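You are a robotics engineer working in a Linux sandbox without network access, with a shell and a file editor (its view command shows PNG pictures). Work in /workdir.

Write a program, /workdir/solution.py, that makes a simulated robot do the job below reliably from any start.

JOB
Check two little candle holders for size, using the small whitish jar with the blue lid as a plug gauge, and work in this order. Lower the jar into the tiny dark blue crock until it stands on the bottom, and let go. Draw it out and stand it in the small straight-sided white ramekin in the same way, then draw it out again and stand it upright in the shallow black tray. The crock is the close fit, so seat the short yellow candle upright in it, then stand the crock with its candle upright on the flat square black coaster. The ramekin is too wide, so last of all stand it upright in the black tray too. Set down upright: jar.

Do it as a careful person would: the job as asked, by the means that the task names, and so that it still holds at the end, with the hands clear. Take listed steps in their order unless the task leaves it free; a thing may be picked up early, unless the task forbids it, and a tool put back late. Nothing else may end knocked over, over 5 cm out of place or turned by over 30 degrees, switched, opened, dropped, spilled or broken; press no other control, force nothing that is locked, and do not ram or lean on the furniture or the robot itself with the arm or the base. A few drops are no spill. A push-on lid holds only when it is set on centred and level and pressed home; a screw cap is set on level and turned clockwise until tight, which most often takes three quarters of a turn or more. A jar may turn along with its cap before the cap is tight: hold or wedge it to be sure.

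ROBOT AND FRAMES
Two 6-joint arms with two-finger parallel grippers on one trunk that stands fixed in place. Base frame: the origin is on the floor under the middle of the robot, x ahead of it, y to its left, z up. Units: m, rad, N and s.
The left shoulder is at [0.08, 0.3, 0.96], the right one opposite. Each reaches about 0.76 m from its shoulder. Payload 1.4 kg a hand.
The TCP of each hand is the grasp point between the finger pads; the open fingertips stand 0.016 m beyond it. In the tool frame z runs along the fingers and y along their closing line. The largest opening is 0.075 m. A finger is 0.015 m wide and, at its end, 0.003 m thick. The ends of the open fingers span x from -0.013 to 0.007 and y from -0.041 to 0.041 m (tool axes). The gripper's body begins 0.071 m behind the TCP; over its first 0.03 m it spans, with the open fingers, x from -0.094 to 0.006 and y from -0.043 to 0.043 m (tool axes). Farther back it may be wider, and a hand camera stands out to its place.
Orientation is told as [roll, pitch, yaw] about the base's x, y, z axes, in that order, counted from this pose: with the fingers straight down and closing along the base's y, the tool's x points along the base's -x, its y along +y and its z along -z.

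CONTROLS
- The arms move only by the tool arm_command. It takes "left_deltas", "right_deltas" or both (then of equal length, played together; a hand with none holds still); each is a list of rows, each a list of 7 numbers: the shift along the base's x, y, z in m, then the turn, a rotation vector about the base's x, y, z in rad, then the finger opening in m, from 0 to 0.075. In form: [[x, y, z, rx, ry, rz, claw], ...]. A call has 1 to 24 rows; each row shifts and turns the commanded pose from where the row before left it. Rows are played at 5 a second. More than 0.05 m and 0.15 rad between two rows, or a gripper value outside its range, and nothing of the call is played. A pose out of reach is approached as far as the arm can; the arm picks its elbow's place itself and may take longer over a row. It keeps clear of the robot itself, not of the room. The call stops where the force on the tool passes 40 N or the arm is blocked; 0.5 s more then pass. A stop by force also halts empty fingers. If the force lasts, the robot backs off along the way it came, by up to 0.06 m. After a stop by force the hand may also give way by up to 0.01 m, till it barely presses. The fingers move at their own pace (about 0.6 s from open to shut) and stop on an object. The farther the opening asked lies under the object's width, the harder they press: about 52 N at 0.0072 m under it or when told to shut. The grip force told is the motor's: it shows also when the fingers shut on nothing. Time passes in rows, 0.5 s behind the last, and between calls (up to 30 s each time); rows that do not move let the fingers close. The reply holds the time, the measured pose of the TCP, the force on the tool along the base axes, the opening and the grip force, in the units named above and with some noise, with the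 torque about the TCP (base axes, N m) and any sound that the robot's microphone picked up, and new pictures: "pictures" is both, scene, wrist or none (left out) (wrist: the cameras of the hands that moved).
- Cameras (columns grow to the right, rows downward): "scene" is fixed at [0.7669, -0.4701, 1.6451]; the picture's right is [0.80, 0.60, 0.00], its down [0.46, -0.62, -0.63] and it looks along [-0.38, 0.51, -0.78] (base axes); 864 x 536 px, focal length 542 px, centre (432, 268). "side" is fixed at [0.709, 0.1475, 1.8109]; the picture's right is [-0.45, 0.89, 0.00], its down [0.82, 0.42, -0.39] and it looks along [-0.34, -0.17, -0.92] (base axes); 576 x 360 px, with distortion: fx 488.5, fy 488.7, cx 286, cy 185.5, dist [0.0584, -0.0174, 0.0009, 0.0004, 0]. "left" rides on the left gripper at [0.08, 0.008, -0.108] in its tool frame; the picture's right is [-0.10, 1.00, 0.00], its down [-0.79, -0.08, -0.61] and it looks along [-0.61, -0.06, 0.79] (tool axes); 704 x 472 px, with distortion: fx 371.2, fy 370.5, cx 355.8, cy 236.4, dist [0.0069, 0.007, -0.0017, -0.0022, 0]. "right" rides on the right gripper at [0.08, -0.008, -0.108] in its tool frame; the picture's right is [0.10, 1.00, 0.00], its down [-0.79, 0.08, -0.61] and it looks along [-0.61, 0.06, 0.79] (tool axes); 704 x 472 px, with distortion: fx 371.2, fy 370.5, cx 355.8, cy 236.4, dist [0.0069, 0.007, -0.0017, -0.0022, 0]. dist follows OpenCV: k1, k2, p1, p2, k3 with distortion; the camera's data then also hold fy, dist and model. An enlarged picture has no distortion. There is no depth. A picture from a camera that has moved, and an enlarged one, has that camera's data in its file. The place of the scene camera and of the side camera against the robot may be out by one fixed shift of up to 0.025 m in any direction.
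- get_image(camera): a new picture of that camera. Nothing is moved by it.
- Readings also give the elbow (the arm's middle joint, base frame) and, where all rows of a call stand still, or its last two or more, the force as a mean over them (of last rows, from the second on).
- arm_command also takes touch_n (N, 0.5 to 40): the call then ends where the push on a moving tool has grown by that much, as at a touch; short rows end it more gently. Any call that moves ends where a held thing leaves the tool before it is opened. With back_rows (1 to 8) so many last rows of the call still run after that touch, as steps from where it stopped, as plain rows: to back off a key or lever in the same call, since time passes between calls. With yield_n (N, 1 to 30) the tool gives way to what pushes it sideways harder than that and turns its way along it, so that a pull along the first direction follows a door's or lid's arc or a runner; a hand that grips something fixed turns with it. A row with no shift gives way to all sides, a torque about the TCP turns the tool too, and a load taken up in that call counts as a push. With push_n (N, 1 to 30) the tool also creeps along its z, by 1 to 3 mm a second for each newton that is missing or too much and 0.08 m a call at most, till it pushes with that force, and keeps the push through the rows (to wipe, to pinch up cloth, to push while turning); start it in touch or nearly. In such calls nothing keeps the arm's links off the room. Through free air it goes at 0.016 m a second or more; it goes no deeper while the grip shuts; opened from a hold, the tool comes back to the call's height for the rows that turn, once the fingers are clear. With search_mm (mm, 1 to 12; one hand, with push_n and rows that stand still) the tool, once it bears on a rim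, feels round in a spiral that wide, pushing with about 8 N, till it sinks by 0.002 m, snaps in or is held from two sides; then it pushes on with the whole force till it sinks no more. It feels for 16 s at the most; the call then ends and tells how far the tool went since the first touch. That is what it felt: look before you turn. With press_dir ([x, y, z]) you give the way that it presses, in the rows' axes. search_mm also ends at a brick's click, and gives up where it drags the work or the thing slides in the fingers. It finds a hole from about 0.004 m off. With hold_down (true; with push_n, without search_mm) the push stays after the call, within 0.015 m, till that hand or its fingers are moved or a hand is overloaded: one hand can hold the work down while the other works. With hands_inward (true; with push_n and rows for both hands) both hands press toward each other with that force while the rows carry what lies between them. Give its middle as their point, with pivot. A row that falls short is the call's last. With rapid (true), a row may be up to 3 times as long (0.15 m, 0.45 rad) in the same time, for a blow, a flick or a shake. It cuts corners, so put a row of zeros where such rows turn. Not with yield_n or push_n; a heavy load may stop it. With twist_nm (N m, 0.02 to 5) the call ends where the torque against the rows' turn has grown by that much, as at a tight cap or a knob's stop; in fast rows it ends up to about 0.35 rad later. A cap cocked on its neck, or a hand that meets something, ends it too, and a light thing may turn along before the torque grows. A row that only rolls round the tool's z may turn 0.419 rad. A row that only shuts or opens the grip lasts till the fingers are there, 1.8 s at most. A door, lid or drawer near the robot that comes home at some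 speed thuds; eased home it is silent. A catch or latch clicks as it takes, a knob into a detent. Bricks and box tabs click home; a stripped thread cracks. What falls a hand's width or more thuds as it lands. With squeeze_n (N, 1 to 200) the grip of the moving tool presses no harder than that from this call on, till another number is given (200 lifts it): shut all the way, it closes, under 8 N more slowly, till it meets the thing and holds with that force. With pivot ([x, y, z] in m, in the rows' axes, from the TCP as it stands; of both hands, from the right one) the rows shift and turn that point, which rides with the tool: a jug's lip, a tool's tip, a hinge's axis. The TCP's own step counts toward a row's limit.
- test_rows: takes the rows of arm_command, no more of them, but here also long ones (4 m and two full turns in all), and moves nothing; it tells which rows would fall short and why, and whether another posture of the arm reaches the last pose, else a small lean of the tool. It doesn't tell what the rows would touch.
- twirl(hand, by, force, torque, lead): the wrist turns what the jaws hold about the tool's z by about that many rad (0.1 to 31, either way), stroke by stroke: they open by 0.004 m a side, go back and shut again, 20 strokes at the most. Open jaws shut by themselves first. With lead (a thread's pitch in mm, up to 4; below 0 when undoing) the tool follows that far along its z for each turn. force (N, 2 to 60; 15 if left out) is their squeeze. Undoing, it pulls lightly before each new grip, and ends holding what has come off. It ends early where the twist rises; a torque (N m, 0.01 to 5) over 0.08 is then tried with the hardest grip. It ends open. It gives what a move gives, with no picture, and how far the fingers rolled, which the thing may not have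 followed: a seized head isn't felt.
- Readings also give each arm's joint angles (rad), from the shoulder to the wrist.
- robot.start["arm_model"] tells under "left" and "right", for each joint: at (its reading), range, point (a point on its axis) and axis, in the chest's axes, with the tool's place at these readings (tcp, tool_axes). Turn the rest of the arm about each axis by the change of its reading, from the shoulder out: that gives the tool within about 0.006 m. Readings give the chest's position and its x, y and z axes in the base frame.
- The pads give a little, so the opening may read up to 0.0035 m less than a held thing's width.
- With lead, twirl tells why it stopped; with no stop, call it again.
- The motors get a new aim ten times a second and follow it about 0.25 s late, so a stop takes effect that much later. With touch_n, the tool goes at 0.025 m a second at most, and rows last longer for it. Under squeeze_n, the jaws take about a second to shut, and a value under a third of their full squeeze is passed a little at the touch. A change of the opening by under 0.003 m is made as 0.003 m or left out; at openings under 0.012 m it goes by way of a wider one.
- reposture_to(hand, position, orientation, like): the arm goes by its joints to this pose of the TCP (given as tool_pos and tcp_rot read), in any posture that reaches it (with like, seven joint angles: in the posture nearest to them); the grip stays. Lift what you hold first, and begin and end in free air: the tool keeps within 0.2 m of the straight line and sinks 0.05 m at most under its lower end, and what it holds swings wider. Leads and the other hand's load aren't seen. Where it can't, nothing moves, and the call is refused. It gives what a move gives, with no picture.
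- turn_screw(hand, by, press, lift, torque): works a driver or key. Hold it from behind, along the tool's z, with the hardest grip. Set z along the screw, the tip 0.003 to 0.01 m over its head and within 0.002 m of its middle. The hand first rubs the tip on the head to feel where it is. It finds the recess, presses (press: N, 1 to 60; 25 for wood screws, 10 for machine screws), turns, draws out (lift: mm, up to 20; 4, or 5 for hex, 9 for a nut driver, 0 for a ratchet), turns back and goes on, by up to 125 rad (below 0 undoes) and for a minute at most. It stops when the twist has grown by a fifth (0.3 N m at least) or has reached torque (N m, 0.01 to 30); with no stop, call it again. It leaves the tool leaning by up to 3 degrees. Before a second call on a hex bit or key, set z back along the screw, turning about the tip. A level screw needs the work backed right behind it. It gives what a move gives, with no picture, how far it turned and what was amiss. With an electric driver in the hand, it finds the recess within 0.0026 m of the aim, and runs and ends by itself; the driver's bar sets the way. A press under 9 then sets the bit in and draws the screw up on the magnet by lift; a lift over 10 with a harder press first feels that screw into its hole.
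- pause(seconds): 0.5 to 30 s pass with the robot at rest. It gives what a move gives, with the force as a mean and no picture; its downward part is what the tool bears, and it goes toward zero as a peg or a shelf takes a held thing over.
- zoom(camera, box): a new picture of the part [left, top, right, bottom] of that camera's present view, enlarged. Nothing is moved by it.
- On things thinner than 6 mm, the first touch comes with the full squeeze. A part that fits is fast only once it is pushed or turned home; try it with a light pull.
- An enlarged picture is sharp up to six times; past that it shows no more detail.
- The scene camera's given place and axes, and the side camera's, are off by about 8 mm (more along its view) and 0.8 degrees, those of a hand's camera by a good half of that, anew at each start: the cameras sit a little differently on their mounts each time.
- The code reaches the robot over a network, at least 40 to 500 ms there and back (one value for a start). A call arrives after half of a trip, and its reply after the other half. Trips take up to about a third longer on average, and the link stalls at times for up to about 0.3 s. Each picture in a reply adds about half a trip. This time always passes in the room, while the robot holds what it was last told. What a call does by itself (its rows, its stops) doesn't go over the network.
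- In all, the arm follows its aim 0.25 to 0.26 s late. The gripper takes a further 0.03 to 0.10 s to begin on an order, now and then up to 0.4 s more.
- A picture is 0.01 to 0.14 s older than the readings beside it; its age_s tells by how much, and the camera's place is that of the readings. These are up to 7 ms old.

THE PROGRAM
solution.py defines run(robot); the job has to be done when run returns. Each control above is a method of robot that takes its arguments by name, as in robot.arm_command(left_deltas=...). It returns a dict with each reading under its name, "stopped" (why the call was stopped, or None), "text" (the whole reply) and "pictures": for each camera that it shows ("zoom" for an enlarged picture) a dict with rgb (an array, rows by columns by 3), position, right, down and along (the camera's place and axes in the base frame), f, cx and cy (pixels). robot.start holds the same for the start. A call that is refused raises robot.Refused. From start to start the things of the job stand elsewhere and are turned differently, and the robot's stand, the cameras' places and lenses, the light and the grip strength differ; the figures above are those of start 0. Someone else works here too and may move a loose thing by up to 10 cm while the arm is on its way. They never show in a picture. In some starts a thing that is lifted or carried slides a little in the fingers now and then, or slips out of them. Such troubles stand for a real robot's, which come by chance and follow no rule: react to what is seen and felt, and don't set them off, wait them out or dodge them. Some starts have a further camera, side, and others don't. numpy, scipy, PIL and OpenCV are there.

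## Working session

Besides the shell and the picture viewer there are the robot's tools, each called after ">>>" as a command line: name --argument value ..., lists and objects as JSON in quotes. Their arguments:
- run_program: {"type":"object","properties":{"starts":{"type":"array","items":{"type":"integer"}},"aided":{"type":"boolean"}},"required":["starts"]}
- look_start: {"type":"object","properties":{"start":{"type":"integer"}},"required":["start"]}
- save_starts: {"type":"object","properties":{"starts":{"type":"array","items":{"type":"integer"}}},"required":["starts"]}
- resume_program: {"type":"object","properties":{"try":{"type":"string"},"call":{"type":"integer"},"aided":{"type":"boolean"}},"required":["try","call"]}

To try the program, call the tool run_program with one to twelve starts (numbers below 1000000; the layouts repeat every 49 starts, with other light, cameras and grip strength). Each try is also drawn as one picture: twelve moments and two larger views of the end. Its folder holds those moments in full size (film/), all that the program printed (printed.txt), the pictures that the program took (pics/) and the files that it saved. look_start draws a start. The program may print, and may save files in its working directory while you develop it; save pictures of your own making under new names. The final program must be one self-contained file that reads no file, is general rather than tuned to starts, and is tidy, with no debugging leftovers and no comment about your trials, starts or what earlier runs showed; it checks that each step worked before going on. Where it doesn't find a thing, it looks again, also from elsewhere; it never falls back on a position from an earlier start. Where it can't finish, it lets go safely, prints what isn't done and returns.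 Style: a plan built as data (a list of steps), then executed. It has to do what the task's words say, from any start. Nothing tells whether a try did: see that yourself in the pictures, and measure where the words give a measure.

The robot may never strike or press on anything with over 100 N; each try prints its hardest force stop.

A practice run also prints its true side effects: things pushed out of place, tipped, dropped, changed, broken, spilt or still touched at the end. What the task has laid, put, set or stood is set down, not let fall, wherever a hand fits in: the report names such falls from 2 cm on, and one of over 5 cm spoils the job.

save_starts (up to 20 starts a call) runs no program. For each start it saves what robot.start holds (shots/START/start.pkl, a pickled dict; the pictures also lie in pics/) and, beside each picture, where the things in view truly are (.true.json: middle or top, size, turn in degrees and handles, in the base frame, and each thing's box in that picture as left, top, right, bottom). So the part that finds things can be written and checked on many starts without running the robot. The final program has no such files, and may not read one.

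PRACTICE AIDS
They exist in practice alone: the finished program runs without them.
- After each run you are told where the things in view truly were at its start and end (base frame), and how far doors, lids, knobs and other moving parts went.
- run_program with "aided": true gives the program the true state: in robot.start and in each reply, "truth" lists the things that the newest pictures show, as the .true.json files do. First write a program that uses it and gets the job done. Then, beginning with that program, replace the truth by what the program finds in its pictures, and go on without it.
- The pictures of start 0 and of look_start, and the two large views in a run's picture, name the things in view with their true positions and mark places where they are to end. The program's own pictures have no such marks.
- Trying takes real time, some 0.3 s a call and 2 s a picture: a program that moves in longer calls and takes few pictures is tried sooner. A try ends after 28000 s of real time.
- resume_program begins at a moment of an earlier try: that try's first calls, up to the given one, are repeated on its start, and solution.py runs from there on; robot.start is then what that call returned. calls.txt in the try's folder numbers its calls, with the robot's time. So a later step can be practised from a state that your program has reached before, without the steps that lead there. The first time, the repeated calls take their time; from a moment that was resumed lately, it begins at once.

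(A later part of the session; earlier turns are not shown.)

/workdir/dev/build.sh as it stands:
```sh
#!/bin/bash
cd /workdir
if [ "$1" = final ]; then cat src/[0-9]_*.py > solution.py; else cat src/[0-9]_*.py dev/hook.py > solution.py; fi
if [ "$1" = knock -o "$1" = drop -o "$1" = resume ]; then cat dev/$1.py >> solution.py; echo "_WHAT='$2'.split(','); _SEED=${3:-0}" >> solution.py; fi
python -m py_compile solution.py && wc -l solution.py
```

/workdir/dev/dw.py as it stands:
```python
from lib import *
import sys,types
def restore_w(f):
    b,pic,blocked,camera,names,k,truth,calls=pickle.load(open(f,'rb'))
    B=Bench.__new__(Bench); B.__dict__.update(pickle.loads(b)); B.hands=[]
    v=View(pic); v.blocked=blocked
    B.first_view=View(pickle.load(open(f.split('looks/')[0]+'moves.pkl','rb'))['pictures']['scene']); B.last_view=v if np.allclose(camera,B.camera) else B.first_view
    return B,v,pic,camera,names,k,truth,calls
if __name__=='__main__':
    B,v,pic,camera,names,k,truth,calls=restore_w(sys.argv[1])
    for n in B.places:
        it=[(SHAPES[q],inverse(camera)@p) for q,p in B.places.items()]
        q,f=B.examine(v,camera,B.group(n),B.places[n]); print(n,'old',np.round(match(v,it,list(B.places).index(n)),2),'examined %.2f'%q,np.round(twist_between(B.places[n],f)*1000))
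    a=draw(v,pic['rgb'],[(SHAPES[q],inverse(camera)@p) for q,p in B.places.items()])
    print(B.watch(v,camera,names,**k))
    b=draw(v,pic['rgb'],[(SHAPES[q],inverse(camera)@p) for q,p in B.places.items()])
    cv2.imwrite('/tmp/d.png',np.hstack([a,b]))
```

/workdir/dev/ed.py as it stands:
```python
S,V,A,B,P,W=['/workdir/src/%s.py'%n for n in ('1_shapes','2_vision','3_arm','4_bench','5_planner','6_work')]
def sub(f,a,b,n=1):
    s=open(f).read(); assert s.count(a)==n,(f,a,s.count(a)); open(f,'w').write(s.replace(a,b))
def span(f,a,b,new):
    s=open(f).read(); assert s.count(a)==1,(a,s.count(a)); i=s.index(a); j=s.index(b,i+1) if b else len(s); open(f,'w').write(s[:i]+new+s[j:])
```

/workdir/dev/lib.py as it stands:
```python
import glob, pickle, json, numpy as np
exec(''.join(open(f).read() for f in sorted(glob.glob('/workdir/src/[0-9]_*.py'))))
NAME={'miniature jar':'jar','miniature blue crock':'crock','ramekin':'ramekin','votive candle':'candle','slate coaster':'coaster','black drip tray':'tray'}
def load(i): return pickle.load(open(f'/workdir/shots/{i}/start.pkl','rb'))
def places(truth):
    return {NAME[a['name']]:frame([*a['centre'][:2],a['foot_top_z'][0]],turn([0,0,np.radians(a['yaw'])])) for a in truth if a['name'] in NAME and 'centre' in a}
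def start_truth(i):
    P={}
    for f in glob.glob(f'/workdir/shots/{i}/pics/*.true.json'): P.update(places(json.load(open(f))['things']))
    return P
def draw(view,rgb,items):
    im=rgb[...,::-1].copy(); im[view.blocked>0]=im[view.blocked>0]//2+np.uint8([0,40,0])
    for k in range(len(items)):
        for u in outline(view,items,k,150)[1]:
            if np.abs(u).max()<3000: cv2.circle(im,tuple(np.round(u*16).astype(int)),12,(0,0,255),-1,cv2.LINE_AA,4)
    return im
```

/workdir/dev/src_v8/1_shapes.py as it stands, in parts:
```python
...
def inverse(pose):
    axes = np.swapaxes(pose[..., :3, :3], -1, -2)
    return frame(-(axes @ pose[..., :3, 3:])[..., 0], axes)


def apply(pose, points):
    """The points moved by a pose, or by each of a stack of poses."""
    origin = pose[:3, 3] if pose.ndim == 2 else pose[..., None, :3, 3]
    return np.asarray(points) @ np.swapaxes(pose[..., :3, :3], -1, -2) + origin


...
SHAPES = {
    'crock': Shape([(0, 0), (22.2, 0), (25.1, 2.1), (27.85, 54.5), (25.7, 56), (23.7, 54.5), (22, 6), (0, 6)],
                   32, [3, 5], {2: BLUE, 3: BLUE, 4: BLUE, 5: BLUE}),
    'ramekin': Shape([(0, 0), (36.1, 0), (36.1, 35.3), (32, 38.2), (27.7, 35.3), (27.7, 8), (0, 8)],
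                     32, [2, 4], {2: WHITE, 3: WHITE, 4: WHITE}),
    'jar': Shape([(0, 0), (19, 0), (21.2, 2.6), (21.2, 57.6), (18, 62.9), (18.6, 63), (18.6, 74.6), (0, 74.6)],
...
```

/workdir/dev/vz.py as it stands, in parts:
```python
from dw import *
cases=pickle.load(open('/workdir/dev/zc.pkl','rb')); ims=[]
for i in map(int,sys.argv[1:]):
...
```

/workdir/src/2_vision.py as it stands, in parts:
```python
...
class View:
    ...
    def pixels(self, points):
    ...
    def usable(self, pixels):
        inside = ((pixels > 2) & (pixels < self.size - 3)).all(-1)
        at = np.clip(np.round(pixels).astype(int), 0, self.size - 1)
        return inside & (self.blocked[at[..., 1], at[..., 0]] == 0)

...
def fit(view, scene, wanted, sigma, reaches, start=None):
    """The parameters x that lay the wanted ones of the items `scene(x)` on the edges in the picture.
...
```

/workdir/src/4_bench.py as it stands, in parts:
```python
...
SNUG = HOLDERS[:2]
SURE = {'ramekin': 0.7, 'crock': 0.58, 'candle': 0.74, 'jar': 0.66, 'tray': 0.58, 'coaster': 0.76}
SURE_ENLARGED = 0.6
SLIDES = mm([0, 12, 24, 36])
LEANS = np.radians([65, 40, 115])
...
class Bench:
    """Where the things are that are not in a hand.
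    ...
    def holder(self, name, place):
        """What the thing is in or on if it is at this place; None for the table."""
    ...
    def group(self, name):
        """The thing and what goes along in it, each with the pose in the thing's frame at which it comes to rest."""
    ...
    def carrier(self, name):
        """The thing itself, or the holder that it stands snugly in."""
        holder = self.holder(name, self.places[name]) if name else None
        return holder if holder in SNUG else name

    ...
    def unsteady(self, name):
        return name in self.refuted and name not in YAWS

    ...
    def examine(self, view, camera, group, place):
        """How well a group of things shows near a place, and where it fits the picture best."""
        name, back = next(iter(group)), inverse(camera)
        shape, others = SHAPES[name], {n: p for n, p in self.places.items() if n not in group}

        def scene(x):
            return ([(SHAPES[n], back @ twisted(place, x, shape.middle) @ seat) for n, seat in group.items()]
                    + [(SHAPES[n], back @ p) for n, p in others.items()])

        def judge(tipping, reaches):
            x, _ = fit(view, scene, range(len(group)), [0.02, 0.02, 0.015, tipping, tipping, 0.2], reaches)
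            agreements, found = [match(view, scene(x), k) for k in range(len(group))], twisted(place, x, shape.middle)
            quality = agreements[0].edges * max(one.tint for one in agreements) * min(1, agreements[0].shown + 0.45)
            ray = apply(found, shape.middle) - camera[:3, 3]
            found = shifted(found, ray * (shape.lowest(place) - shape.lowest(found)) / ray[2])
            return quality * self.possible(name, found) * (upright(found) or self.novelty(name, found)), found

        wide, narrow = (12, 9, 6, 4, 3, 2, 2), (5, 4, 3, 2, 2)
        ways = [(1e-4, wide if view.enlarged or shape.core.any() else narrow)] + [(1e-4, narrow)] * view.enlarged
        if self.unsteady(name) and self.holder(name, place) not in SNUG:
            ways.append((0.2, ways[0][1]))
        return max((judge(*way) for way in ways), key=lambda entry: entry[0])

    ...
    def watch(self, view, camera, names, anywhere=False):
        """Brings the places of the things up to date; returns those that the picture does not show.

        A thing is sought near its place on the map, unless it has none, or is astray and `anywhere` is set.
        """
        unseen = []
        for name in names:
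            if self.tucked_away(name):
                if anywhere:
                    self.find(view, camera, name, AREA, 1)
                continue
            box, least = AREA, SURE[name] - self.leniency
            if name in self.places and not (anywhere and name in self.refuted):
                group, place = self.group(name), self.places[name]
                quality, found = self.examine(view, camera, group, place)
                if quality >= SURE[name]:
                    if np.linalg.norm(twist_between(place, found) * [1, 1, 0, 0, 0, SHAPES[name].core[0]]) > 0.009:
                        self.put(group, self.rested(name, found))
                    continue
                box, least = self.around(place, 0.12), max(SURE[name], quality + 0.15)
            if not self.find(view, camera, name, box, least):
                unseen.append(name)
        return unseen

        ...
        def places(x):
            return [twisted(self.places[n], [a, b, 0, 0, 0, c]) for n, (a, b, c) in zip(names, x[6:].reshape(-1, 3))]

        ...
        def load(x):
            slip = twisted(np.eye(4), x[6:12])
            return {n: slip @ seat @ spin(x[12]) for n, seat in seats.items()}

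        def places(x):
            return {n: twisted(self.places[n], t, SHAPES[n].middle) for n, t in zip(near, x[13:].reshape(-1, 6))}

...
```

View /tmp/a.jpg

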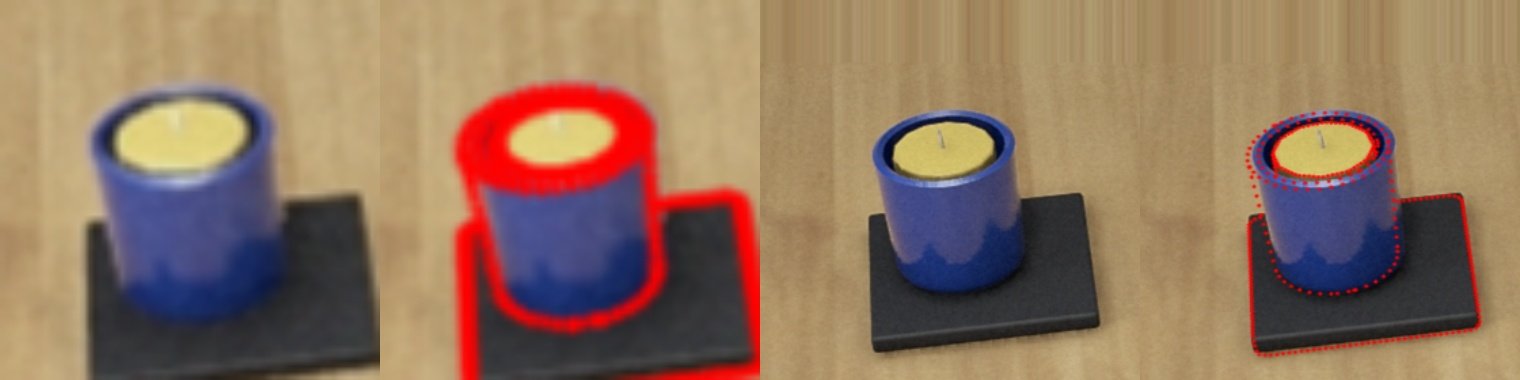

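```bash
cd /workdir && export OMP_NUM_THREADS=1; cat > dev/rid.py <<'E'
from dw import *
R={}
for w in sorted(glob.glob('/workdir/runs/03[45]*/looks/w*.pkl')+glob.glob('/workdir/runs/02[57]*/looks/w*.pkl')):
    b=pickle.loads(pickle.load(open(w,'rb'))[0]); B=Bench.__new__(Bench); B.__dict__.update(b)
    ns=[n for n in ('jar','candle') if n in B.places and B.carrier(n)!=n and n not in B.refuted]
    if not ns: continue
    B,v,pic,camera,names,k,truth,calls=restore_w(w)
    if not np.allclose(camera,B.camera): continue
    for n in ns:
        h=B.carrier(n); u=v.pixels(apply(inverse(camera)@B.places[n],[[x,y,z] for x in (-.03,.03) for y in (-.03,.03) for z in (0,.07)]))
        if not v.usable(u).all() or np.linalg.norm(np.array(truth[n]['centre'][:2])-truth[h]['centre'][:2])>0.01: continue
        R.setdefault((n,h),[]).append((round(B.examine(v,camera,B.group(n),B.places[n])[0],2),w[14:].replace('/looks','')[:-4]))
        R.setdefault((h,'with',n),[]).append((round(B.examine(v,camera,B.group(h),B.places[h])[0],2),w[14:].replace('/looks','')[:-4]))
for k,r in R.items():
    q=np.array([a for a,_ in r]); print(k,len(r),'below',(q<SURE[k[0]]).sum(),np.percentile(q,[5,25,50]).round(2),[(float(a),b) for a,b in sorted(r)[:5]])
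E
python dev/rid.py
cat > /tmp/p.py <<'E'
import sys; sys.path.insert(0,'/workdir/dev')
from ed import *
sub(B,"""            x, _ = fit(view, scene, range(len(group)), [0.02, 0.02, 0.015, tipping, tipping, 0.2], reaches)""",
"""            x, _ = fit(view, scene, range(len(group)), [0.02, 0.02, 1e-4 if snug else 0.015, tipping, tipping, 0.2], reaches)""")
sub(B,"""        name, back = next(iter(group)), inverse(camera)
        shape, others = SHAPES[name], {n: p for n, p in self.places.items() if n not in group}
""","""        name, back = next(iter(group)), inverse(camera)
        shape, snug = SHAPES[name], self.holder(name, place) in SNUG
        others = {n: p for n, p in self.places.items() if n not in group}
""")
sub(B,"if self.unsteady(name) and self.holder(name, place) not in SNUG:","if self.unsteady(name) and not snug:")
E
python /tmp/p.py; python dev/rid.py
```

```text
('jar', 'crock') 28 below 0 [0.89 0.91 0.94] [(0.89, '027_start38/w006'), (0.89, '027_start39/w006'), (0.89, '035_start81/w008'), (0.9, '025_start32/w006'), (0.9, '027_start19/w009')]
('crock', 'with', 'jar') 28 below 0 [0.79 0.83 0.87] [(0.76, '027_start36/w006'), (0.78, '027_start19/w009'), (0.8, '027_start38/w006'), (0.82, '025_start25/w009'), (0.82, '027_start33/w006')]
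('jar', 'ramekin') 23 below 0 [0.88 0.9  0.91] [(0.87, '035_start79/w009'), (0.88, '027_start39/w008'), (0.89, '027_start19/w011'), (0.89, '035_start76/w008'), (0.89, '035_start82/w008')]
('ramekin', 'with', 'jar') 23 below 3 [0.54 0.88 0.93] [(0.4, '025_start26/w015'), (0.53, '027_start33/w008'), (0.61, '027_start19/w011'), (0.75, '035_start78/w008'), (0.88, '025_start19/w015')]
('candle', 'crock') 118 below 25 [0.51 0.75 0.86] [(0.46, '035_start76/w013'), (0.49, '035_start76/w019'), (0.5, '035_start76/w016'), (0.51, '027_start19/w020'), (0.51, '027_start19/w021')]
('crock', 'with', 'candle') 118 below 7 [0.57 0.71 0.76] [(0.53, '035_start78/w024'), (0.55, '035_start78/w026'), (0.56, '035_start78/w018'), (0.56, '035_start78/w027'), (0.57, '035_start78/w016')]
('jar', 'crock') 28 below 0 [0.88 0.91 0.94] [(0.86, '035_start87/w008'), (0.88, '027_start38/w006'), (0.89, '027_start39/w006'), (0.89, '035_start81/w008'), (0.9, '027_start19/w009')]
('crock', 'with', 'jar') 28 below 0 [0.79 0.83 0.87] [(0.76, '027_start36/w006'), (0.78, '027_start19/w009'), (0.8, '027_start38/w006'), (0.82, '025_start25/w009'), (0.82, '027_start33/w006')]
('jar', 'ramekin') 23 below 0 [0.87 0.9  0.91] [(0.87, '035_start79/w008'), (0.87, '035_start79/w009'), (0.89, '025_start26/w015'), (0.89, '027_start19/w011'), (0.89, '035_start76/w008')]
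('ramekin', 'with', 'jar') 23 below 3 [0.54 0.88 0.93] [(0.4, '025_start26/w015'), (0.53, '027_start33/w008'), (0.61, '027_start19/w011'), (0.75, '035_start78/w008'), (0.88, '025_start19/w015')]
('candle', 'crock') 118 below 21 [0.66 0.82 0.9 ] [(0.51, '027_start19/w017'), (0.51, '027_start19/w019'), (0.51, '027_start19/w021'), (0.54, '027_start19/w020'), (0.55, '027_start19/w018')]
('crock', 'with', 'candle') 118 below 7 [0.57 0.71 0.76] [(0.53, '035_start78/w024'), (0.55, '035_start78/w026'), (0.56, '035_start78/w018'), (0.56, '035_start78/w027'), (0.57, '035_start78/w016')]
```

```bash
cd /workdir && export OMP_NUM_THREADS=1; cat > /tmp/p.py <<'E'
import sys; sys.path.insert(0,'/workdir/dev')
from ed import *
sub(B,"""                if quality >= SURE[name]:
""","""                if quality >= (SURE_TOGETHER if len(self.group(self.carrier(name))) > 1 else SURE[name]):
""")
sub(B,"SURE_ENLARGED = 0.6\n","SURE_ENLARGED, SURE_TOGETHER = 0.6, 0.5\n")
E
python /tmp/p.py; grep -v '^  c' runs/035_start87/dbg.txt | grep -c . ; for d in runs/035_*; do echo -n "$(basename $d | cut -c10-): "; grep -E '^W' $d/dbg.txt | tail -n 12 | grep -oE "unseen \[[^]]*\]" | tr -d "' " | sed 's/unseen//' | tr '\n' ' '; echo; done; grep -E '^L.* r?l? ?(crock|ramekin|coaster|tray): ' runs/03[45]*/dbg.txt | python -c "
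import sys,re
for l in sys.stdin:
    m=re.search(r' [lr] (\w+): ',l); n=m.group(1)[:3]; s=re.search(n+r' ([\d.]+)/([\d.]+)',l[m.end():])
    if float(s.group(2))<0.25 and 'slip' in l: print(l[5:100].split('|')[0])
"
```

```text
83
75: [] [crock,candle,jar,ramekin] [] [] [] [candle,ramekin] [ramekin] [crock,candle] [ramekin] [jar] [] [] 
76: [candle] [candle] [candle] [candle] [candle] [candle] [candle] [candle] [candle] [candle] [candle] [candle] 
78: [crock] [crock] [] [crock] [crock] [crock] [crock] [crock] [crock] [crock] [crock] [] 
79: [] [candle] [] [] [] [] [] [] [] [] [] [] 
80: [] [] [] [] [] [] [] [] [] [tray,jar] [] [] 
81: [candle] [candle] [] [] [] [] [] [] [] [] [] [] 
82: [] [candle] [candle] [candle] [candle] [candle] [candle] [candle] [] [candle] [] [] 
83: [] [] [candle] [candle] [] [] [] [candle] [] [] [] [] 
84: [candle,coaster] [ramekin,crock,candle,coaster] [candle,coaster] [candle,coaster] [] [coaster] [] [coaster] [] [coaster,crock,candle] [] [] 
85: [candle,coaster] [candle,jar] [ramekin] [crock,candle,jar] [] [] [coaster] [] [] [] [] [] 
86: [] [ramekin] [] [] [] [candle] [ramekin,tray,jar] [ramekin,crock,tray,candle] [] [jar] [] [] 
87: [] [] [] [candle] [] [candle] [candle] [candle] [candle] [candle] [candle] [] 
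034_start74/dbg.txt:L13 c74 r crock: jar 0.78/0.9 ram 0.92/0.5 tra 0.85/1.0 cro 1.00/0.2 
035_start75/dbg.txt:L6 c29 r crock: jar 0.88/0.7 ram 0.99/0.4 cro 0.92/0.1 
035_start75/dbg.txt:L7 c32 r crock: jar 0.84/0.8 ram 0.98/0.3 cro 0.94/0.1 
035_start75/dbg.txt:L22 c120 r ramekin: jar 0.86/0.8 tra 0.83/0.4 ram 0.91/0.2 
035_start75/dbg.txt:L23 c123 r ramekin: jar 0.85/0.8 tra 0.82/0.5 ram 1.00/0.2 
035_start75/dbg.txt:L36 c204 r crock: can 0.95/0.8 cro 0.93/0.2 tra 0.78/0.2 ram 1.00/0.2 jar 0
035_start75/dbg.txt:L44 c248 r coaster: cro 0.84/0.8 can 0.00/0.0 tra 0.82/0.6 coa 0.97/0.2 ram
035_start76/dbg.txt:L7 c37 l crock: jar 0.77/0.8 cro 0.99/0.1 coa 1.00/0.9 
035_start76/dbg.txt:L15 c86 l ramekin: jar 0.84/0.8 ram 0.97/0.2 cro 0.97/0.4 coa 0.00/0.1 
035_start78/dbg.txt:L22 c137 l tray: jar 0.89/0.8 tra 0.92/0.2 
035_start81/dbg.txt:L48 c255 l tray: ram 0.51/0.8 tra 0.88/0.2 jar 0.72/0.5 
035_start82/dbg.txt:L6 c28 r crock: jar 0.84/0.6 cro 1.00/0.2 
035_start82/dbg.txt:L7 c31 r crock: jar 0.89/0.6 cro 0.00/0.0 
035_start82/dbg.txt:L14 c75 r ramekin: jar 0.81/0.7 ram 1.00/0.2 tra 0.98/0.7 
035_start82/dbg.txt:L15 c78 r ramekin: jar 0.77/0.7 ram 0.95/0.1 tra 0.98/0.5 
035_start83/dbg.txt:L23 c135 l ramekin: jar 0.83/0.8 ram 0.95/0.2 
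035_start85/dbg.txt:L15 c99 l ramekin: jar 0.86/0.8 ram 0.95/0.2 
035_start85/dbg.txt:L16 c102 l ramekin: jar 0.90/0.8 ram 0.98/0.2 cro 0.99/0.3 
035_start86/dbg.txt:L15 c92 l ramekin: jar 0.89/0.8 ram 1.00/0.2 cro 0.88/1.0 coa 0.99/0.2 
035_start86/dbg.txt:L16 c98 l ramekin: jar 0.86/0.8 ram 0.98/0.2 cro 0.95/1.0 coa 0.97/0.2 
035_start87/dbg.txt:L5 c31 r crock: jar 0.77/0.8 cro 0.00/0.0 
035_start87/dbg.txt:L8 c43 r crock: jar 0.82/0.8 cro 0.96/0.2 
```

```bash
cd /workdir && cp -r src dev/src_v9 && dev/build.sh final && awk 'length>120{print FILENAME":"FNR": "length}' src/*.py | wc -l; awk 'length>120{print FILENAME":"FNR": "$0}' src/*.py; python -m pyflakes solution.py 2>&1 | head; python - <<'E'
import ast,re,collections
src=open('/workdir/solution.py').read(); t=ast.parse(src)
names=set()
for n in ast.walk(t):
    if isinstance(n,(ast.FunctionDef,ast.ClassDef)): names.add(n.name)
    if isinstance(n,ast.Name) and isinstance(n.ctx,ast.Store): names.add(n.id)
    if isinstance(n,ast.Attribute) and isinstance(n.ctx,ast.Store): names.add(n.attr)
    if isinstance(n,ast.arg): names.add(n.arg)
print([n for n in names if len(re.findall(r'\b'+n+r'\b',src))<2])
E
```

```text
1716 solution.py
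11
src/2_vision.py:177:                 return view.lookup(view.pixels(moves[..., None, :] + points[part]), layers[part], shrink) @ weights[part]
src/3_arm.py:190:         self.follow(shoulder @ frame(axes=turn(np.outer([-0.08, -0.16], joints.axes[1]))) @ inverse(shoulder) @ self.pose)
src/4_bench.py:142:             x, _ = fit(view, scene, range(len(group)), [0.02, 0.02, 1e-4 if snug else 0.015, tipping, tipping, 0.2], reaches)
src/4_bench.py:170:         return sorted([(quality - self.misgiving(name, place), place) for quality, place in found], key=lambda entry: -entry[0])
src/4_bench.py:191:             closer = self.hunt(name, leads[:1] + [self.places[name]] + leads[1:] if camera is self.camera else leads[:1])
src/4_bench.py:262:                                + [[0.004, 0.004, 0.006, 0.08, 0.08, 0.2] if (loose and n == name) or self.unsteady(n) else
src/5_planner.py:87:         tools = np.array([stood_off(tools, *off) for off in ((0, 0), (0, depth + 0.014), NEAR_BY, (0.06, depth + 0.03))])
src/5_planner.py:196:         cost = min([self.giving(later, step.onto, other, grips).min() for other in self.spots(later, step.onto)], default=10)
src/5_planner.py:294:             items = ([(SHAPES[name], back @ self.bench.places[name]) for name in [holder, *self.bench.places.keys() - {holder}]]
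src/6_work.py:32:             poses = [stance(frame([*spot[:2], TABLE + 0.045]), np.arctan2(*(spot - hand.base)[1::-1]), hand.load[hand.held])
src/6_work.py:40:             return ramp(np.linalg.norm(np.cross(hand.limbs(tool)[:, None] - eye, rays), axis=-1).min(0), 0.16, 0.04).sum()
python3.13: No module named pyflakes
['run']
```

```bash
cd /workdir && awk 'length>120{print FILENAME":"FNR": "$0}' src/*.py; wc -l src/*.py; cat dev/build.sh; ls runs | tail -20
```

```text
src/2_vision.py:177:                 return view.lookup(view.pixels(moves[..., None, :] + points[part]), layers[part], shrink) @ weights[part]
src/3_arm.py:190:         self.follow(shoulder @ frame(axes=turn(np.outer([-0.08, -0.16], joints.axes[1]))) @ inverse(shoulder) @ self.pose)
src/4_bench.py:142:             x, _ = fit(view, scene, range(len(group)), [0.02, 0.02, 1e-4 if snug else 0.015, tipping, tipping, 0.2], reaches)
src/4_bench.py:170:         return sorted([(quality - self.misgiving(name, place), place) for quality, place in found], key=lambda entry: -entry[0])
src/4_bench.py:191:             closer = self.hunt(name, leads[:1] + [self.places[name]] + leads[1:] if camera is self.camera else leads[:1])
src/4_bench.py:262:                                + [[0.004, 0.004, 0.006, 0.08, 0.08, 0.2] if (loose and n == name) or self.unsteady(n) else
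src/5_planner.py:87:         tools = np.array([stood_off(tools, *off) for off in ((0, 0), (0, depth + 0.014), NEAR_BY, (0.06, depth + 0.03))])
src/5_planner.py:196:         cost = min([self.giving(later, step.onto, other, grips).min() for other in self.spots(later, step.onto)], default=10)
src/5_planner.py:294:             items = ([(SHAPES[name], back @ self.bench.places[name]) for name in [holder, *self.bench.places.keys() - {holder}]]
src/6_work.py:32:             poses = [stance(frame([*spot[:2], TABLE + 0.045]), np.arctan2(*(spot - hand.base)[1::-1]), hand.load[hand.held])
src/6_work.py:40:             return ramp(np.linalg.norm(np.cross(hand.limbs(tool)[:, None] - eye, rays), axis=-1).min(0), 0.16, 0.04).sum()
  236 src/1_shapes.py
  277 src/2_vision.py
  234 src/3_arm.py
  309 src/4_bench.py
  332 src/5_planner.py
  328 src/6_work.py
 1716 total
#!/bin/bash
cd /workdir
if [ "$1" = final ]; then cat src/[0-9]_*.py > solution.py; else cat src/[0-9]_*.py dev/hook.py > solution.py; fi
if [ "$1" = knock -o "$1" = drop -o "$1" = resume ]; then cat dev/$1.py >> solution.py; echo "_WHAT='$2'.split(','); _SEED=${3:-0}" >> solution.py; fi
python -m py_compile solution.py && wc -l solution.py
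031_start72
031_start73
032_start66
033_start62
033_start66
033_start74
033_start77
034_start74
035_start75
035_start76
035_start78
035_start79
035_start80
035_start81
035_start82
035_start83
035_start84
035_start85
035_start86
035_start87
```

```bash
cd /workdir && cat src/1_shapes.py src/3_arm.py
```

```text
"""Checks two candle holders with a jar as plug gauge, then puts candle, crock and ramekin in their places.

The fixed cameras give a rough map of the things. Each hand's camera then fits models of them to the edges
in its pictures, which tells where the hand truly is and how the held thing sits in it. Lengths are in
metres and angles in radians; a pose is a 4 x 4 matrix.
"""
from collections import namedtuple
from contextlib import suppress

import cv2
import numpy as np
from scipy.spatial.transform import Rotation

Step = namedtuple('Step', 'thing onto leave_room_for', defaults=[None])

PLAN = [
    Step('jar', 'crock'),
    Step('jar', 'ramekin'),
    Step('jar', 'tray', leave_room_for='ramekin'),
    Step('candle', 'crock'),
    Step('crock', 'coaster'),
    Step('ramekin', 'tray'),
]

TABLE = 0.88
UP = np.array([0., 0., 1.])


class Setback(Exception):
    """Something did not go as expected; the step is taken up again from a fresh look."""


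# ---------------------------------------------------------------- poses

def turn(vector):
    vector = np.array(vector, float)
    if vector.ndim == 1:
        return cv2.Rodrigues(vector)[0]
    return Rotation.from_rotvec(vector.reshape(-1, 3)).as_matrix().reshape(vector.shape + (3,))


def twist_between(start, end):
    """The shift and the turn, along the base's axes, from one pose to another."""
    return np.r_[(end - start)[:3, 3], Rotation.from_matrix(end[:3, :3] @ start[:3, :3].T).as_rotvec()]


def frame(position=(0, 0, 0), axes=np.eye(3)):
    pose = np.zeros(np.broadcast_shapes(np.shape(position)[:-1], np.shape(axes)[:-2]) + (4, 4))
    pose[..., :3, :3], pose[..., :3, 3], pose[..., 3, 3] = axes, position, 1
    return pose


def inverse(pose):
    axes = np.swapaxes(pose[..., :3, :3], -1, -2)
    return frame(-(axes @ pose[..., :3, 3:])[..., 0], axes)


def apply(pose, points):
    """The points moved by a pose, or by each of a stack of poses."""
    origin = pose[:3, 3] if pose.ndim == 2 else pose[..., None, :3, 3]
    return np.asarray(points) @ np.swapaxes(pose[..., :3, :3], -1, -2) + origin


def twisted(pose, twist, about=np.zeros(3)):
    """The pose shifted and turned along the outer axes; `about` is the centre of the turn in its own frame."""
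    twist = np.asarray(twist, float)
    axes = turn(twist[..., 3:]) @ pose[..., :3, :3]
    return frame(pose[..., :3, 3] + twist[..., :3] + (pose[..., :3, :3] - axes) @ about, axes)


def spin(angle):
    return frame(axes=turn(np.multiply.outer(angle, UP)))


def shifted(pose, shift):
    return frame(pose[..., :3, 3] + shift, pose[..., :3, :3])


def dot(a, b):
    return (a * b).sum(-1)


def angle_between(a, b, axis):
    return np.arctan2(dot(np.cross(a, b), axis), dot(a, b))


def unit(vector):
    return vector / np.maximum(np.linalg.norm(vector, axis=-1, keepdims=True), 1e-12)


def ramp(value, zero, one):
    return np.clip((value - zero) / (one - zero), 0, 1)


def lean(pose):
    return np.arccos(np.clip(pose[2, 2], -1, 1))


def bearing(pose):
    """The direction, seen from above, in which the pose leans."""
    return np.arctan2(pose[1, 2], pose[0, 2])


def upright(pose):
    return lean(pose) < 0.17


def inverted(pose):
    return lean(pose) > np.pi - 0.35


def mm(values):
    return np.array(values, float) / 1000


# ---------------------------------------------------------------- the things

BLUE, YELLOW, WHITE, DARK, GREY, WOOD = range(6)


class Shape:
    """A profile of (radius, height) corners, in mm, swept round an axis or round a rectangular core.

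    `creases` are the corners that show as lines, and `paint` gives the colour of the band after a corner.
    """

    def __init__(self, profile, sides, creases, paint, core=(0, 0)):
        self.profile, self.core, self.paint = mm(profile), mm(core), paint
        self.rim, self.height = self.profile.max(0)
        self.floor = self.profile[-1, 1]
        self.radius = self.rim + np.linalg.norm(self.core)
        self.middle = UP * self.height / 2
        if self.core.any():
            quarter = np.linspace(0, np.pi / 2, sides // 4)
            angles = np.concatenate([quarter + k * np.pi / 2 for k in range(4)])
            hubs = np.repeat([[1, 1], [-1, 1], [-1, -1], [1, -1]], sides // 4, 0) * self.core
        else:
            angles, hubs = np.arange(sides) * 2 * np.pi / sides, np.zeros((sides, 2))
        ring = np.c_[np.cos(angles), np.sin(angles)]
        self.grid = grid = np.array([np.c_[hubs * (r > 0) + r * ring, np.full(sides, z)] for r, z in self.profile])
        corners = np.c_[[[1, 1], [-1, 1], [-1, -1], [1, -1]] * (self.core + self.rim + 0.012), np.zeros(4)]
        border = np.linspace(corners, np.roll(corners, 1, 0), 6, endpoint=False).reshape(-1, 3)
        self.surround = border if self.core.any() else border[:0]
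        self.after = after = np.roll(grid, -1, 1)
        self.areas = np.cross(after[1:] - grid[:-1], grid[1:] - after[:-1])
        face = np.arange((len(grid) - 1) * sides).reshape(-1, sides)
        rings = np.arange(1, len(grid) - 1)
        self.ends = np.r_[np.stack([grid[1:-1], after[1:-1]], 2).reshape(-1, 2, 3),
                          np.stack([grid[1:-2], grid[2:-1]], 2).reshape(-1, 2, 3)]
        self.faces = np.r_[np.stack([face[:-1], face[1:]], 2).reshape(-1, 2),
                           np.stack([np.roll(face, 1, 1)[1:-1], face[1:-1]], 2).reshape(-1, 2)]
        self.crease = np.r_[np.repeat(np.isin(rings, creases), sides), np.zeros((len(rings) - 1) * sides, bool)]
        section = np.zeros((int(self.height * 4000) + 12, int(self.rim * 4000) + 12), np.uint8)
        flats = 1 if self.core.any() else np.cos(np.pi / sides)
        cv2.fillPoly(section, [np.round(self.profile * [flats, 1] * 4000 + [0, 4]).astype(np.int32)], 1)
        self.section = cv2.erode(section, np.ones((3, 3), np.uint8)).astype(bool)

    def lowest(self, place):
        return apply(place, self.grid.reshape(-1, 3))[:, 2].min()

    def toppled(self, count, tilt=np.pi / 2):
        """Poses in which the thing lies or leans over the origin, in so many directions."""
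        pose = frame(axes=turn([0, tilt, 0])) @ frame(-self.middle)
        return spin(np.arange(count) * 2 * np.pi / count) @ shifted(pose, -UP * self.lowest(pose))

    def off_axis(self, points):
        beyond = np.maximum(np.abs(points[..., :2]) - self.core, 0)
        return np.hypot(beyond[..., 0], beyond[..., 1])

    def distance(self, points):
        """Roughly how far the points lie from the thing; only a tray counts as open on top."""
        off, z = self.off_axis(points), points[..., 2]
        aside, above = off - self.rim, np.maximum(z - self.height, -z)
        if self.core.any() and self.floor < self.height:
            inside = np.minimum(np.hypot(self.inset(points), np.maximum(above, 0)), z - self.floor)
            return np.where(off < self.profile[-2, 0], inside, np.hypot(np.maximum(aside, 0), np.maximum(above, 0)))
        return np.hypot(np.maximum(aside, 0), np.maximum(above, 0)) + np.minimum(np.maximum(aside, above), 0)

    def inset(self, points):
        """How far inside the edge of the floor the points lie, seen from above."""
        inward = np.maximum((self.core - np.abs(points[..., :2])).min(-1), 0)
        return self.profile[-2, 0] - self.off_axis(points) + inward

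    def hides(self, points, eye):
        """Which of the points this shape hides from the eye, all in its own frame."""
        way = unit(eye - points)
        size = np.hypot(self.radius, self.height / 2)
        nearest = np.einsum('ij,ij->i', self.middle - points, way)
        near = np.linalg.norm(points + way * nearest[:, None] - self.middle, axis=1) < size
        steps = np.maximum(nearest[near] - size, 0.001)[:, None] + np.arange(0, 2 * size, 0.0015)
        probes = points[near, None] + way[near, None] * steps[..., None]
        rows, cols = self.section.shape
        solid = self.section[np.clip(np.round(probes[..., 2] * 4000).astype(int) + 4, 0, rows - 1),
                             np.minimum(np.round(self.off_axis(probes) * 4000).astype(int), cols - 1)]
        hidden = np.zeros(len(points), bool)
        hidden[near] = (solid & (steps < np.linalg.norm(eye - points[near], axis=1)[:, None])).any(1)
        return hidden

    def edges(self, eye, count):
        """Points on the outlines and creases that face the eye, and the edge's direction at each."""
        facing = np.einsum('ijk,ik->ij', self.areas.reshape(-1, 3)[self.faces], eye - self.ends.mean(1)) > 0
        ends = self.ends[(facing[:, 0] != facing[:, 1]) | (self.crease & facing.all(1))]
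        total = np.cumsum(np.linalg.norm(ends[:, 1] - ends[:, 0], axis=1))
        at = np.arange(0.5, count) * total[-1] / count
        k = np.searchsorted(total, at)
        way = unit(ends[k, 1] - ends[k, 0])
        points = ends[k, 1] - way * (total[k] - at)[:, None]
        seen = ~self.hides(points, eye)
        return points[seen], way[seen]

    def spots(self, eye, count):
        """Points on the coloured faces that the eye sees, and the colour of each."""
        paint = np.array([self.paint.get(band, -1) for band in range(len(self.areas))])
        shown = np.maximum(np.einsum('ijk,ijk->ij', self.areas, eye - self.grid[1:]), 0) * (paint >= 0)[:, None]
        total = np.cumsum(shown)
        band, side = np.unravel_index(np.searchsorted(total, np.arange(0.5, count) * total[-1] / count), shown.shape)
        s, t = np.random.default_rng(0).uniform(0.15, 0.85, (2, count, 1))
        low, high = (self.grid[b, side] * (1 - s) + self.after[b, side] * s for b in (band, band + 1))
        points = np.r_[low * (1 - t) + high * t, self.surround]
        colours = np.r_[paint[band], np.full(len(self.surround), WOOD)]
        seen = ~self.hides(points, eye) & (colours >= 0)
        return points[seen], colours[seen]


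SHAPES = {
    'crock': Shape([(0, 0), (22.2, 0), (25.1, 2.1), (27.85, 54.5), (25.7, 56), (23.7, 54.5), (22, 6), (0, 6)],
                   32, [3, 5], {2: BLUE, 3: BLUE, 4: BLUE, 5: BLUE}),
    'ramekin': Shape([(0, 0), (36.1, 0), (36.1, 35.3), (32, 38.2), (27.7, 35.3), (27.7, 8), (0, 8)],
                     32, [2, 4], {2: WHITE, 3: WHITE, 4: WHITE}),
    'jar': Shape([(0, 0), (19, 0), (21.2, 2.6), (21.2, 57.6), (18, 62.9), (18.6, 63), (18.6, 74.6), (0, 74.6)],
                 12, [5, 6], {5: BLUE, 6: BLUE}),
    'candle': Shape([(0, 0), (20, 0), (20, 49.5), (0, 49.5)], 12, [2], {1: YELLOW, 2: YELLOW}),
    'tray': Shape([(0, 0), (9, 0), (11.5, 2.7), (12, 23.5), (10.5, 24.4), (9, 23.5), (8, 3.6), (0, 3.6)],
                  16, [], {2: DARK, 3: DARK, 4: DARK, 5: DARK, 6: GREY}, core=(98, 53)),
    'coaster': Shape([(0, 0), (4.8, 0), (4.8, 6.4), (1.2, 7.8), (0, 7.8)], 12, [], {3: DARK}, core=(40, 40)),
}


# ---------------------------------------------------------------- the arms

DOWN = np.diag([-1., 1., -1.])
OPEN, EMPTY = 0.075, 0.02
SQUEEZE, TOUCH = 35, 20
GIVE = 0.028
UPPER_ARM, FOREARM, ELBOW_CRANK, WRIST_LINK, SHOULDER_OUT = 0.264, 0.2524, 0.24, 0.0739, 0.02
WRIST = mm([-44, 0, -166.4])
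FINGER = mm([(6, 31, -63), (6, 24.7, -53.4), (5.5, 7.5, -11.2), (5.5, 2.75, 15.9), (-0.3, 0.5, 18.6),
             (-10.9, -0.2, 10.9), (-50.3, 2.1, -34.2), (-85, 2, -72)])
PALM = mm([(6, -70, -62), (6, 70, -62), (6, 70, -110), (6, -70, -110)])
# How far the readings may be out: at each joint, by the map's own shift and turn, and by what varies with posture.
FLAWS = np.r_[0.015, 0.02, 0.025, 0.04, 0.04, 0.04, [0.012] * 3, 0.008, 0.008, 0.015, [0.003] * 3, [0.01] * 3]
Posture = namedtuple('Posture', 'angles axes points spare')


def both_fingers(points, opening):
    return [(points + [0, opening / 2, 0]) * [1, side, 1] for side in (-1, 1)]


class OpenFingers:
    """The edges of the open fingers, as an item that can be fitted to the hand's own picture."""

    def __init__(self):
        lines = [(finger[k], finger[k + 1] - finger[k], np.linspace(0.12, end, count))
                 for finger in both_fingers(FINGER, OPEN)
                 for k, end, count in ((1, 0.88, 48), (2, 0.88, 24), (4, 0.88, 15), (5, 0.7, 48))]
        self.points = np.concatenate([start + way * t[:, None] for start, way, t in lines])
        self.ways = np.concatenate([np.tile(unit(way), (len(t), 1)) for _, way, t in lines])

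    def edges(self, eye, count):
        return self.points, self.ways

    def spots(self, eye, count):
        return np.zeros((0, 3)), np.zeros(0, int)


class Hand:
    """One arm. `read` is the tool's pose as the motors tell it, and `pose` where it truly is on the map."""

    def __init__(self, robot, side):
        self.robot, self.side = robot, side
        model = robot.start['arm_model'][side]
        self.limits = np.delete(model['range'], 2, 0)
        self.base = robot.start['chest position'] + np.r_[model['point'][0][:2], model['point'][1][2]]
        self.order, self.load = OPEN, {}
        self.read = self.opening = self.parked = self.last_view = None
        self.forget_bearings()
        self.take_readings(robot.start)
        self.mount = self.told_mount = inverse(self.read) @ View(robot.start['pictures'][side]).pose

    @property
    def held(self):
        return next(iter(self.load), None)

    @property
    def laden(self):
        return bool(self.load) and self.opening > EMPTY

    def forget_bearings(self):
        self.flaws, self.doubt, self.looks = np.zeros(len(FLAWS)), np.diag(FLAWS ** 2), 0

    def take_readings(self, reply):
        axes = Rotation.from_euler('xyz', reply[self.side + '_tcp_rot']).as_matrix() @ DOWN
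        before, self.read = self.read, frame(reply[self.side + '_tool_pos'], axes)
        self.opening = reply[self.side + '_opening']
        if before is not None:
            travel = np.linalg.norm(twist_between(before, self.read) * [1, 1, 1, 0.25, 0.25, 0.25])
            kept = np.where(np.arange(len(FLAWS)) < 12, np.exp(-travel / 20), np.exp(-travel / 0.4))
            self.flaws *= kept
            self.doubt = self.doubt * np.outer(kept, kept) + np.diag(FLAWS ** 2 * (1 - kept ** 2))

    def posture(self, tools):
        """The joints that give each pose of the tool, and roughly how far it could go on before a limit."""
        x, z = tools[..., :3, 0], tools[..., :3, 2]
        wrist = tools[..., :3, 3] + tools[..., :3, :3] @ WRIST
        out = unit((wrist - self.base) * [1, 1, 0])
        across = np.cross(UP, out)
        hinge = unit(np.cross(across, z))
        link = np.cross(hinge, across)
        shoulder, knuckle = self.base + SHOULDER_OUT * out, wrist - WRIST_LINK * link
        span = np.linalg.norm(knuckle - shoulder, axis=-1, keepdims=True)
        lift = np.arccos(np.clip((UPPER_ARM ** 2 + span ** 2 - FOREARM ** 2) / (2 * UPPER_ARM * span), -1, 1))
        upper = (np.cos(lift) * (knuckle - shoulder) + np.sin(lift) * np.cross(knuckle - shoulder, across)) / span
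        elbow = shoulder + UPPER_ARM * upper
        angles = np.stack([np.arctan2(out[..., 1], out[..., 0]), angle_between(UP, upper, across),
                           angle_between(upper, knuckle - elbow, across) + ELBOW_CRANK,
                           angle_between(knuckle - elbow, link, across) - ELBOW_CRANK,
                           angle_between(link, z, hinge) + np.pi / 2, angle_between(hinge, x, z)], -1)
        play = np.minimum(angles - self.limits[:, 0], self.limits[:, 1] - angles)[..., [0, 1, 3, 4, 5]].min(-1)
        play = np.minimum(play, self.limits[2, 1] - angles[..., 2])
        return Posture(angles, np.stack(np.broadcast_arrays(UP, across, across, across, hinge, z), -2),
                       np.stack(np.broadcast_arrays(self.base, shoulder, elbow, knuckle, wrist, wrist), -2),
                       np.minimum(UPPER_ARM + FOREARM - span[..., 0], 0.1 * (play - 0.06)))

    def by_joints(self, start, end, shares):
        """The poses of the tool while all joints turn evenly from one pose to another."""
        first, last = self.posture(np.array([start, end])).angles
        angles = first + np.outer(shares, last - first) + [0, 0, -ELBOW_CRANK, ELBOW_CRANK, -np.pi / 2, 0]
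        links = [[SHOULDER_OUT, 0, 0], UPPER_ARM * UP, FOREARM * UP, WRIST_LINK * UP, np.zeros(3), -WRIST]
        tools = frame(self.base)
        for angle, axis, link in zip(angles.T, np.eye(3)[[2, 1, 1, 1, 0, 2]], links):
            tools = tools @ frame(axes=turn(np.outer(angle, axis))) @ frame(link)
        return tools

    def limbs(self, tool):
        """Points along the middle of the arm, from the shoulder to the fingers."""
        joints = np.r_[self.posture(tool).points[1:5], apply(tool, mm([(-20, 0, -80), (-5, 0, -20)]))]
        return np.linspace(joints[:-1], joints[1:], 10).reshape(-1, 3)

    def leverage(self, tools):
        """The twist of the tool that each of the flaws gives."""
        joints, tip = self.posture(tools), tools[..., None, :3, 3]
        by_joint = np.concatenate([np.cross(joints.axes, tip - joints.points), joints.axes], -1)
        local = np.broadcast_to(np.eye(6), by_joint.shape)
        by_map = local.copy()
        by_map[..., 3:, :3] = np.cross(np.eye(3), tip - [0.5, 0, TABLE])
        return np.swapaxes(np.concatenate([by_joint, by_map, local], -2), -1, -2)

    @property
    def pose(self):
        return twisted(self.read, self.leverage(self.read) @ self.flaws)

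    def as_read(self, tools, rounds=3):
        """What the motors will read when the tool truly has these poses."""
        read = tools
        for _ in range(rounds):
            read = twisted(tools, -self.leverage(read) @ self.flaws)
        return read

    def spread(self):
        """A matrix that turns six unit deviations into the twist by which the tool may be off `pose`."""
        leverage = self.leverage(self.read)
        return np.linalg.cholesky(leverage @ self.doubt @ leverage.T + np.diag([3e-4] * 3 + [1e-3] * 3) ** 2)

    def learn(self, deviations, doubt):
        """Takes in a measurement of the tool's true pose, given in the units of `spread`."""
        gain = self.doubt @ self.leverage(self.read).T @ np.linalg.inv(self.spread()).T
        seen = twisted(self.pose, self.spread() @ deviations)
        self.flaws += gain @ deviations
        self.flaws[12:] += twist_between(self.pose, seen)
        self.doubt -= gain @ (np.eye(6) - doubt) @ gain.T
        self.looks += 1

    def command(self, rows, **options):
        """Plays rows of six numbers; tells whether they ran to their end."""
        for first in range(0, len(rows), 24):
            deltas = [[*map(float, row), self.order] for row in rows[first:first + 24]]
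            reply = self.robot.arm_command(**{self.side + '_deltas': deltas}, **options)
            self.take_readings(reply)
            if self.load and not self.laden:
                raise Setback(f'the {self.held} has slipped out of the fingers')
            if reply['stopped'] or 'out of reach' in reply['text']:
                return False
        return True

    def follow(self, tools, stride=0.025, **options):
        """Moves through poses on the map."""
        self.parked, rows, last = None, [], self.read
        for tool in self.as_read(np.array(tools)):
            step = twist_between(last, tool)
            count = int(max(np.linalg.norm(step[:3]) / stride, np.linalg.norm(step[3:]) / 0.13)) + 1
            rows, last = rows + [step / count] * count, tool
        return self.command(rows, **options)

    def gap_to(self, tool):
        twist = twist_between(self.pose, tool)
        return np.linalg.norm(twist[:3] * [1, 1, 0.6]) + 0.05 * np.linalg.norm(twist[3:])

    def go(self, tool, within=0.0015, stride=0.012, **options):
        """Moves straight to a pose on the map, and makes up for what the soft joints fall short by."""
        twist, stops, lag = twist_between(self.pose, tool), 0, np.zeros(3)
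        if self.gap_to(tool) > 0.004:
            share = max(1 - 0.008 / max(np.linalg.norm(twist[:3]), 1e-6), 0.5)
            stops += not self.follow([twisted(self.pose, twist * share)], stride, **options)
        for _ in range(4 if within > 0.001 else 7):
            if self.gap_to(tool) > within and stops < 2 and np.linalg.norm(lag) < GIVE:
                stops += not self.follow([tool], stride, **options)
                lag += (tool - self.pose)[:3, 3]
        if self.gap_to(tool) > (0.01 if np.linalg.norm(lag) < GIVE else within):
            self.command([[*-lag / 4, 0, 0, 0]] * 4)
            raise Setback(f'the {self.side} hand was held up')

    def rear(self):
        """Raises the arm from the shoulder, which the limits of the other joints cannot hinder."""
        joints = self.posture(self.read)
        shoulder = frame(joints.points[1])
        self.follow(shoulder @ frame(axes=turn(np.outer([-0.08, -0.16], joints.axes[1]))) @ inverse(shoulder) @ self.pose)

    def lower_onto(self, level):
        """Sinks until the load bears on a floor at about this height, and then eases off."""
        idle = 0
        for _ in range(10):
            before = self.read[2, 3]
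            self.command([[0, 0, -0.003, 0, 0, 0]] * 2, touch_n=TOUCH)
            idle = idle + 1 if before - self.read[2, 3] < 0.0015 else 0
            above = (self.pose @ self.load[self.held])[2, 3] - level
            if idle > (0 if above < 0.0035 else 2):
                break
        self.command([[0, 0, 0.004, 0, 0, 0]] * max(idle, 1))
        if above > 0.007:
            raise Setback(f'the {self.held} does not go down')

    def grip(self, opening):
        self.order = opening
        self.command(np.zeros((6 if opening == 0 else 4, 6)), squeeze_n=SQUEEZE)

    def view(self):
        """A new picture from the hand's camera, with the hand itself masked."""
        view = View(self.robot.get_image(camera=self.side)['pictures'][self.side])
        self.read = view.pose @ inverse(self.told_mount)
        if not self.looks and not self.load and self.opening > OPEN - 0.002:
            self.find_mount(view)
        for part in both_fingers(np.r_[FINGER, mm([(6, 31, -85)])], self.opening) + [PALM]:
            cv2.fillPoly(view.blocked, [np.round(view.pixels(apply(inverse(self.mount), part))).astype(np.int32)], 1)
        view.blocked = cv2.dilate(view.blocked, np.ones((7, 7), np.uint8))
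        self.last_view = view
        return view

    def find_mount(self, view):
        """Finds how the camera truly sits on the hand, from where the fingers show in its picture."""
        fingers, sigma = OpenFingers(), np.array([0.003, 0.003, 0.005, 0.005, 0.005, 0.005])

        def scene(x):
            return [(fingers, inverse(self.told_mount @ twisted(np.eye(4), x)))]

        shifts = np.mgrid[-10:10.1:1, -10:10.1:1, -16:16.1:2].reshape(3, -1).T / 1000
        points, layers, weights = pattern(view, scene(np.zeros(6)), [0])
        score = view.lookup(view.pixels(points[::3] - shifts[:, None]), layers[::3], 3) @ weights[::3]
        tries = [fit(view, scene, [0], sigma, (6, 4, 3, 2, 2), np.r_[shift, 0, 0, 0])[0]
                 for shift in shifts[np.argsort(-score)[:60:4]]]
        self.mount = inverse(scene(max(tries, key=lambda x: match(view, scene(x), 0).quality))[0][1])
```

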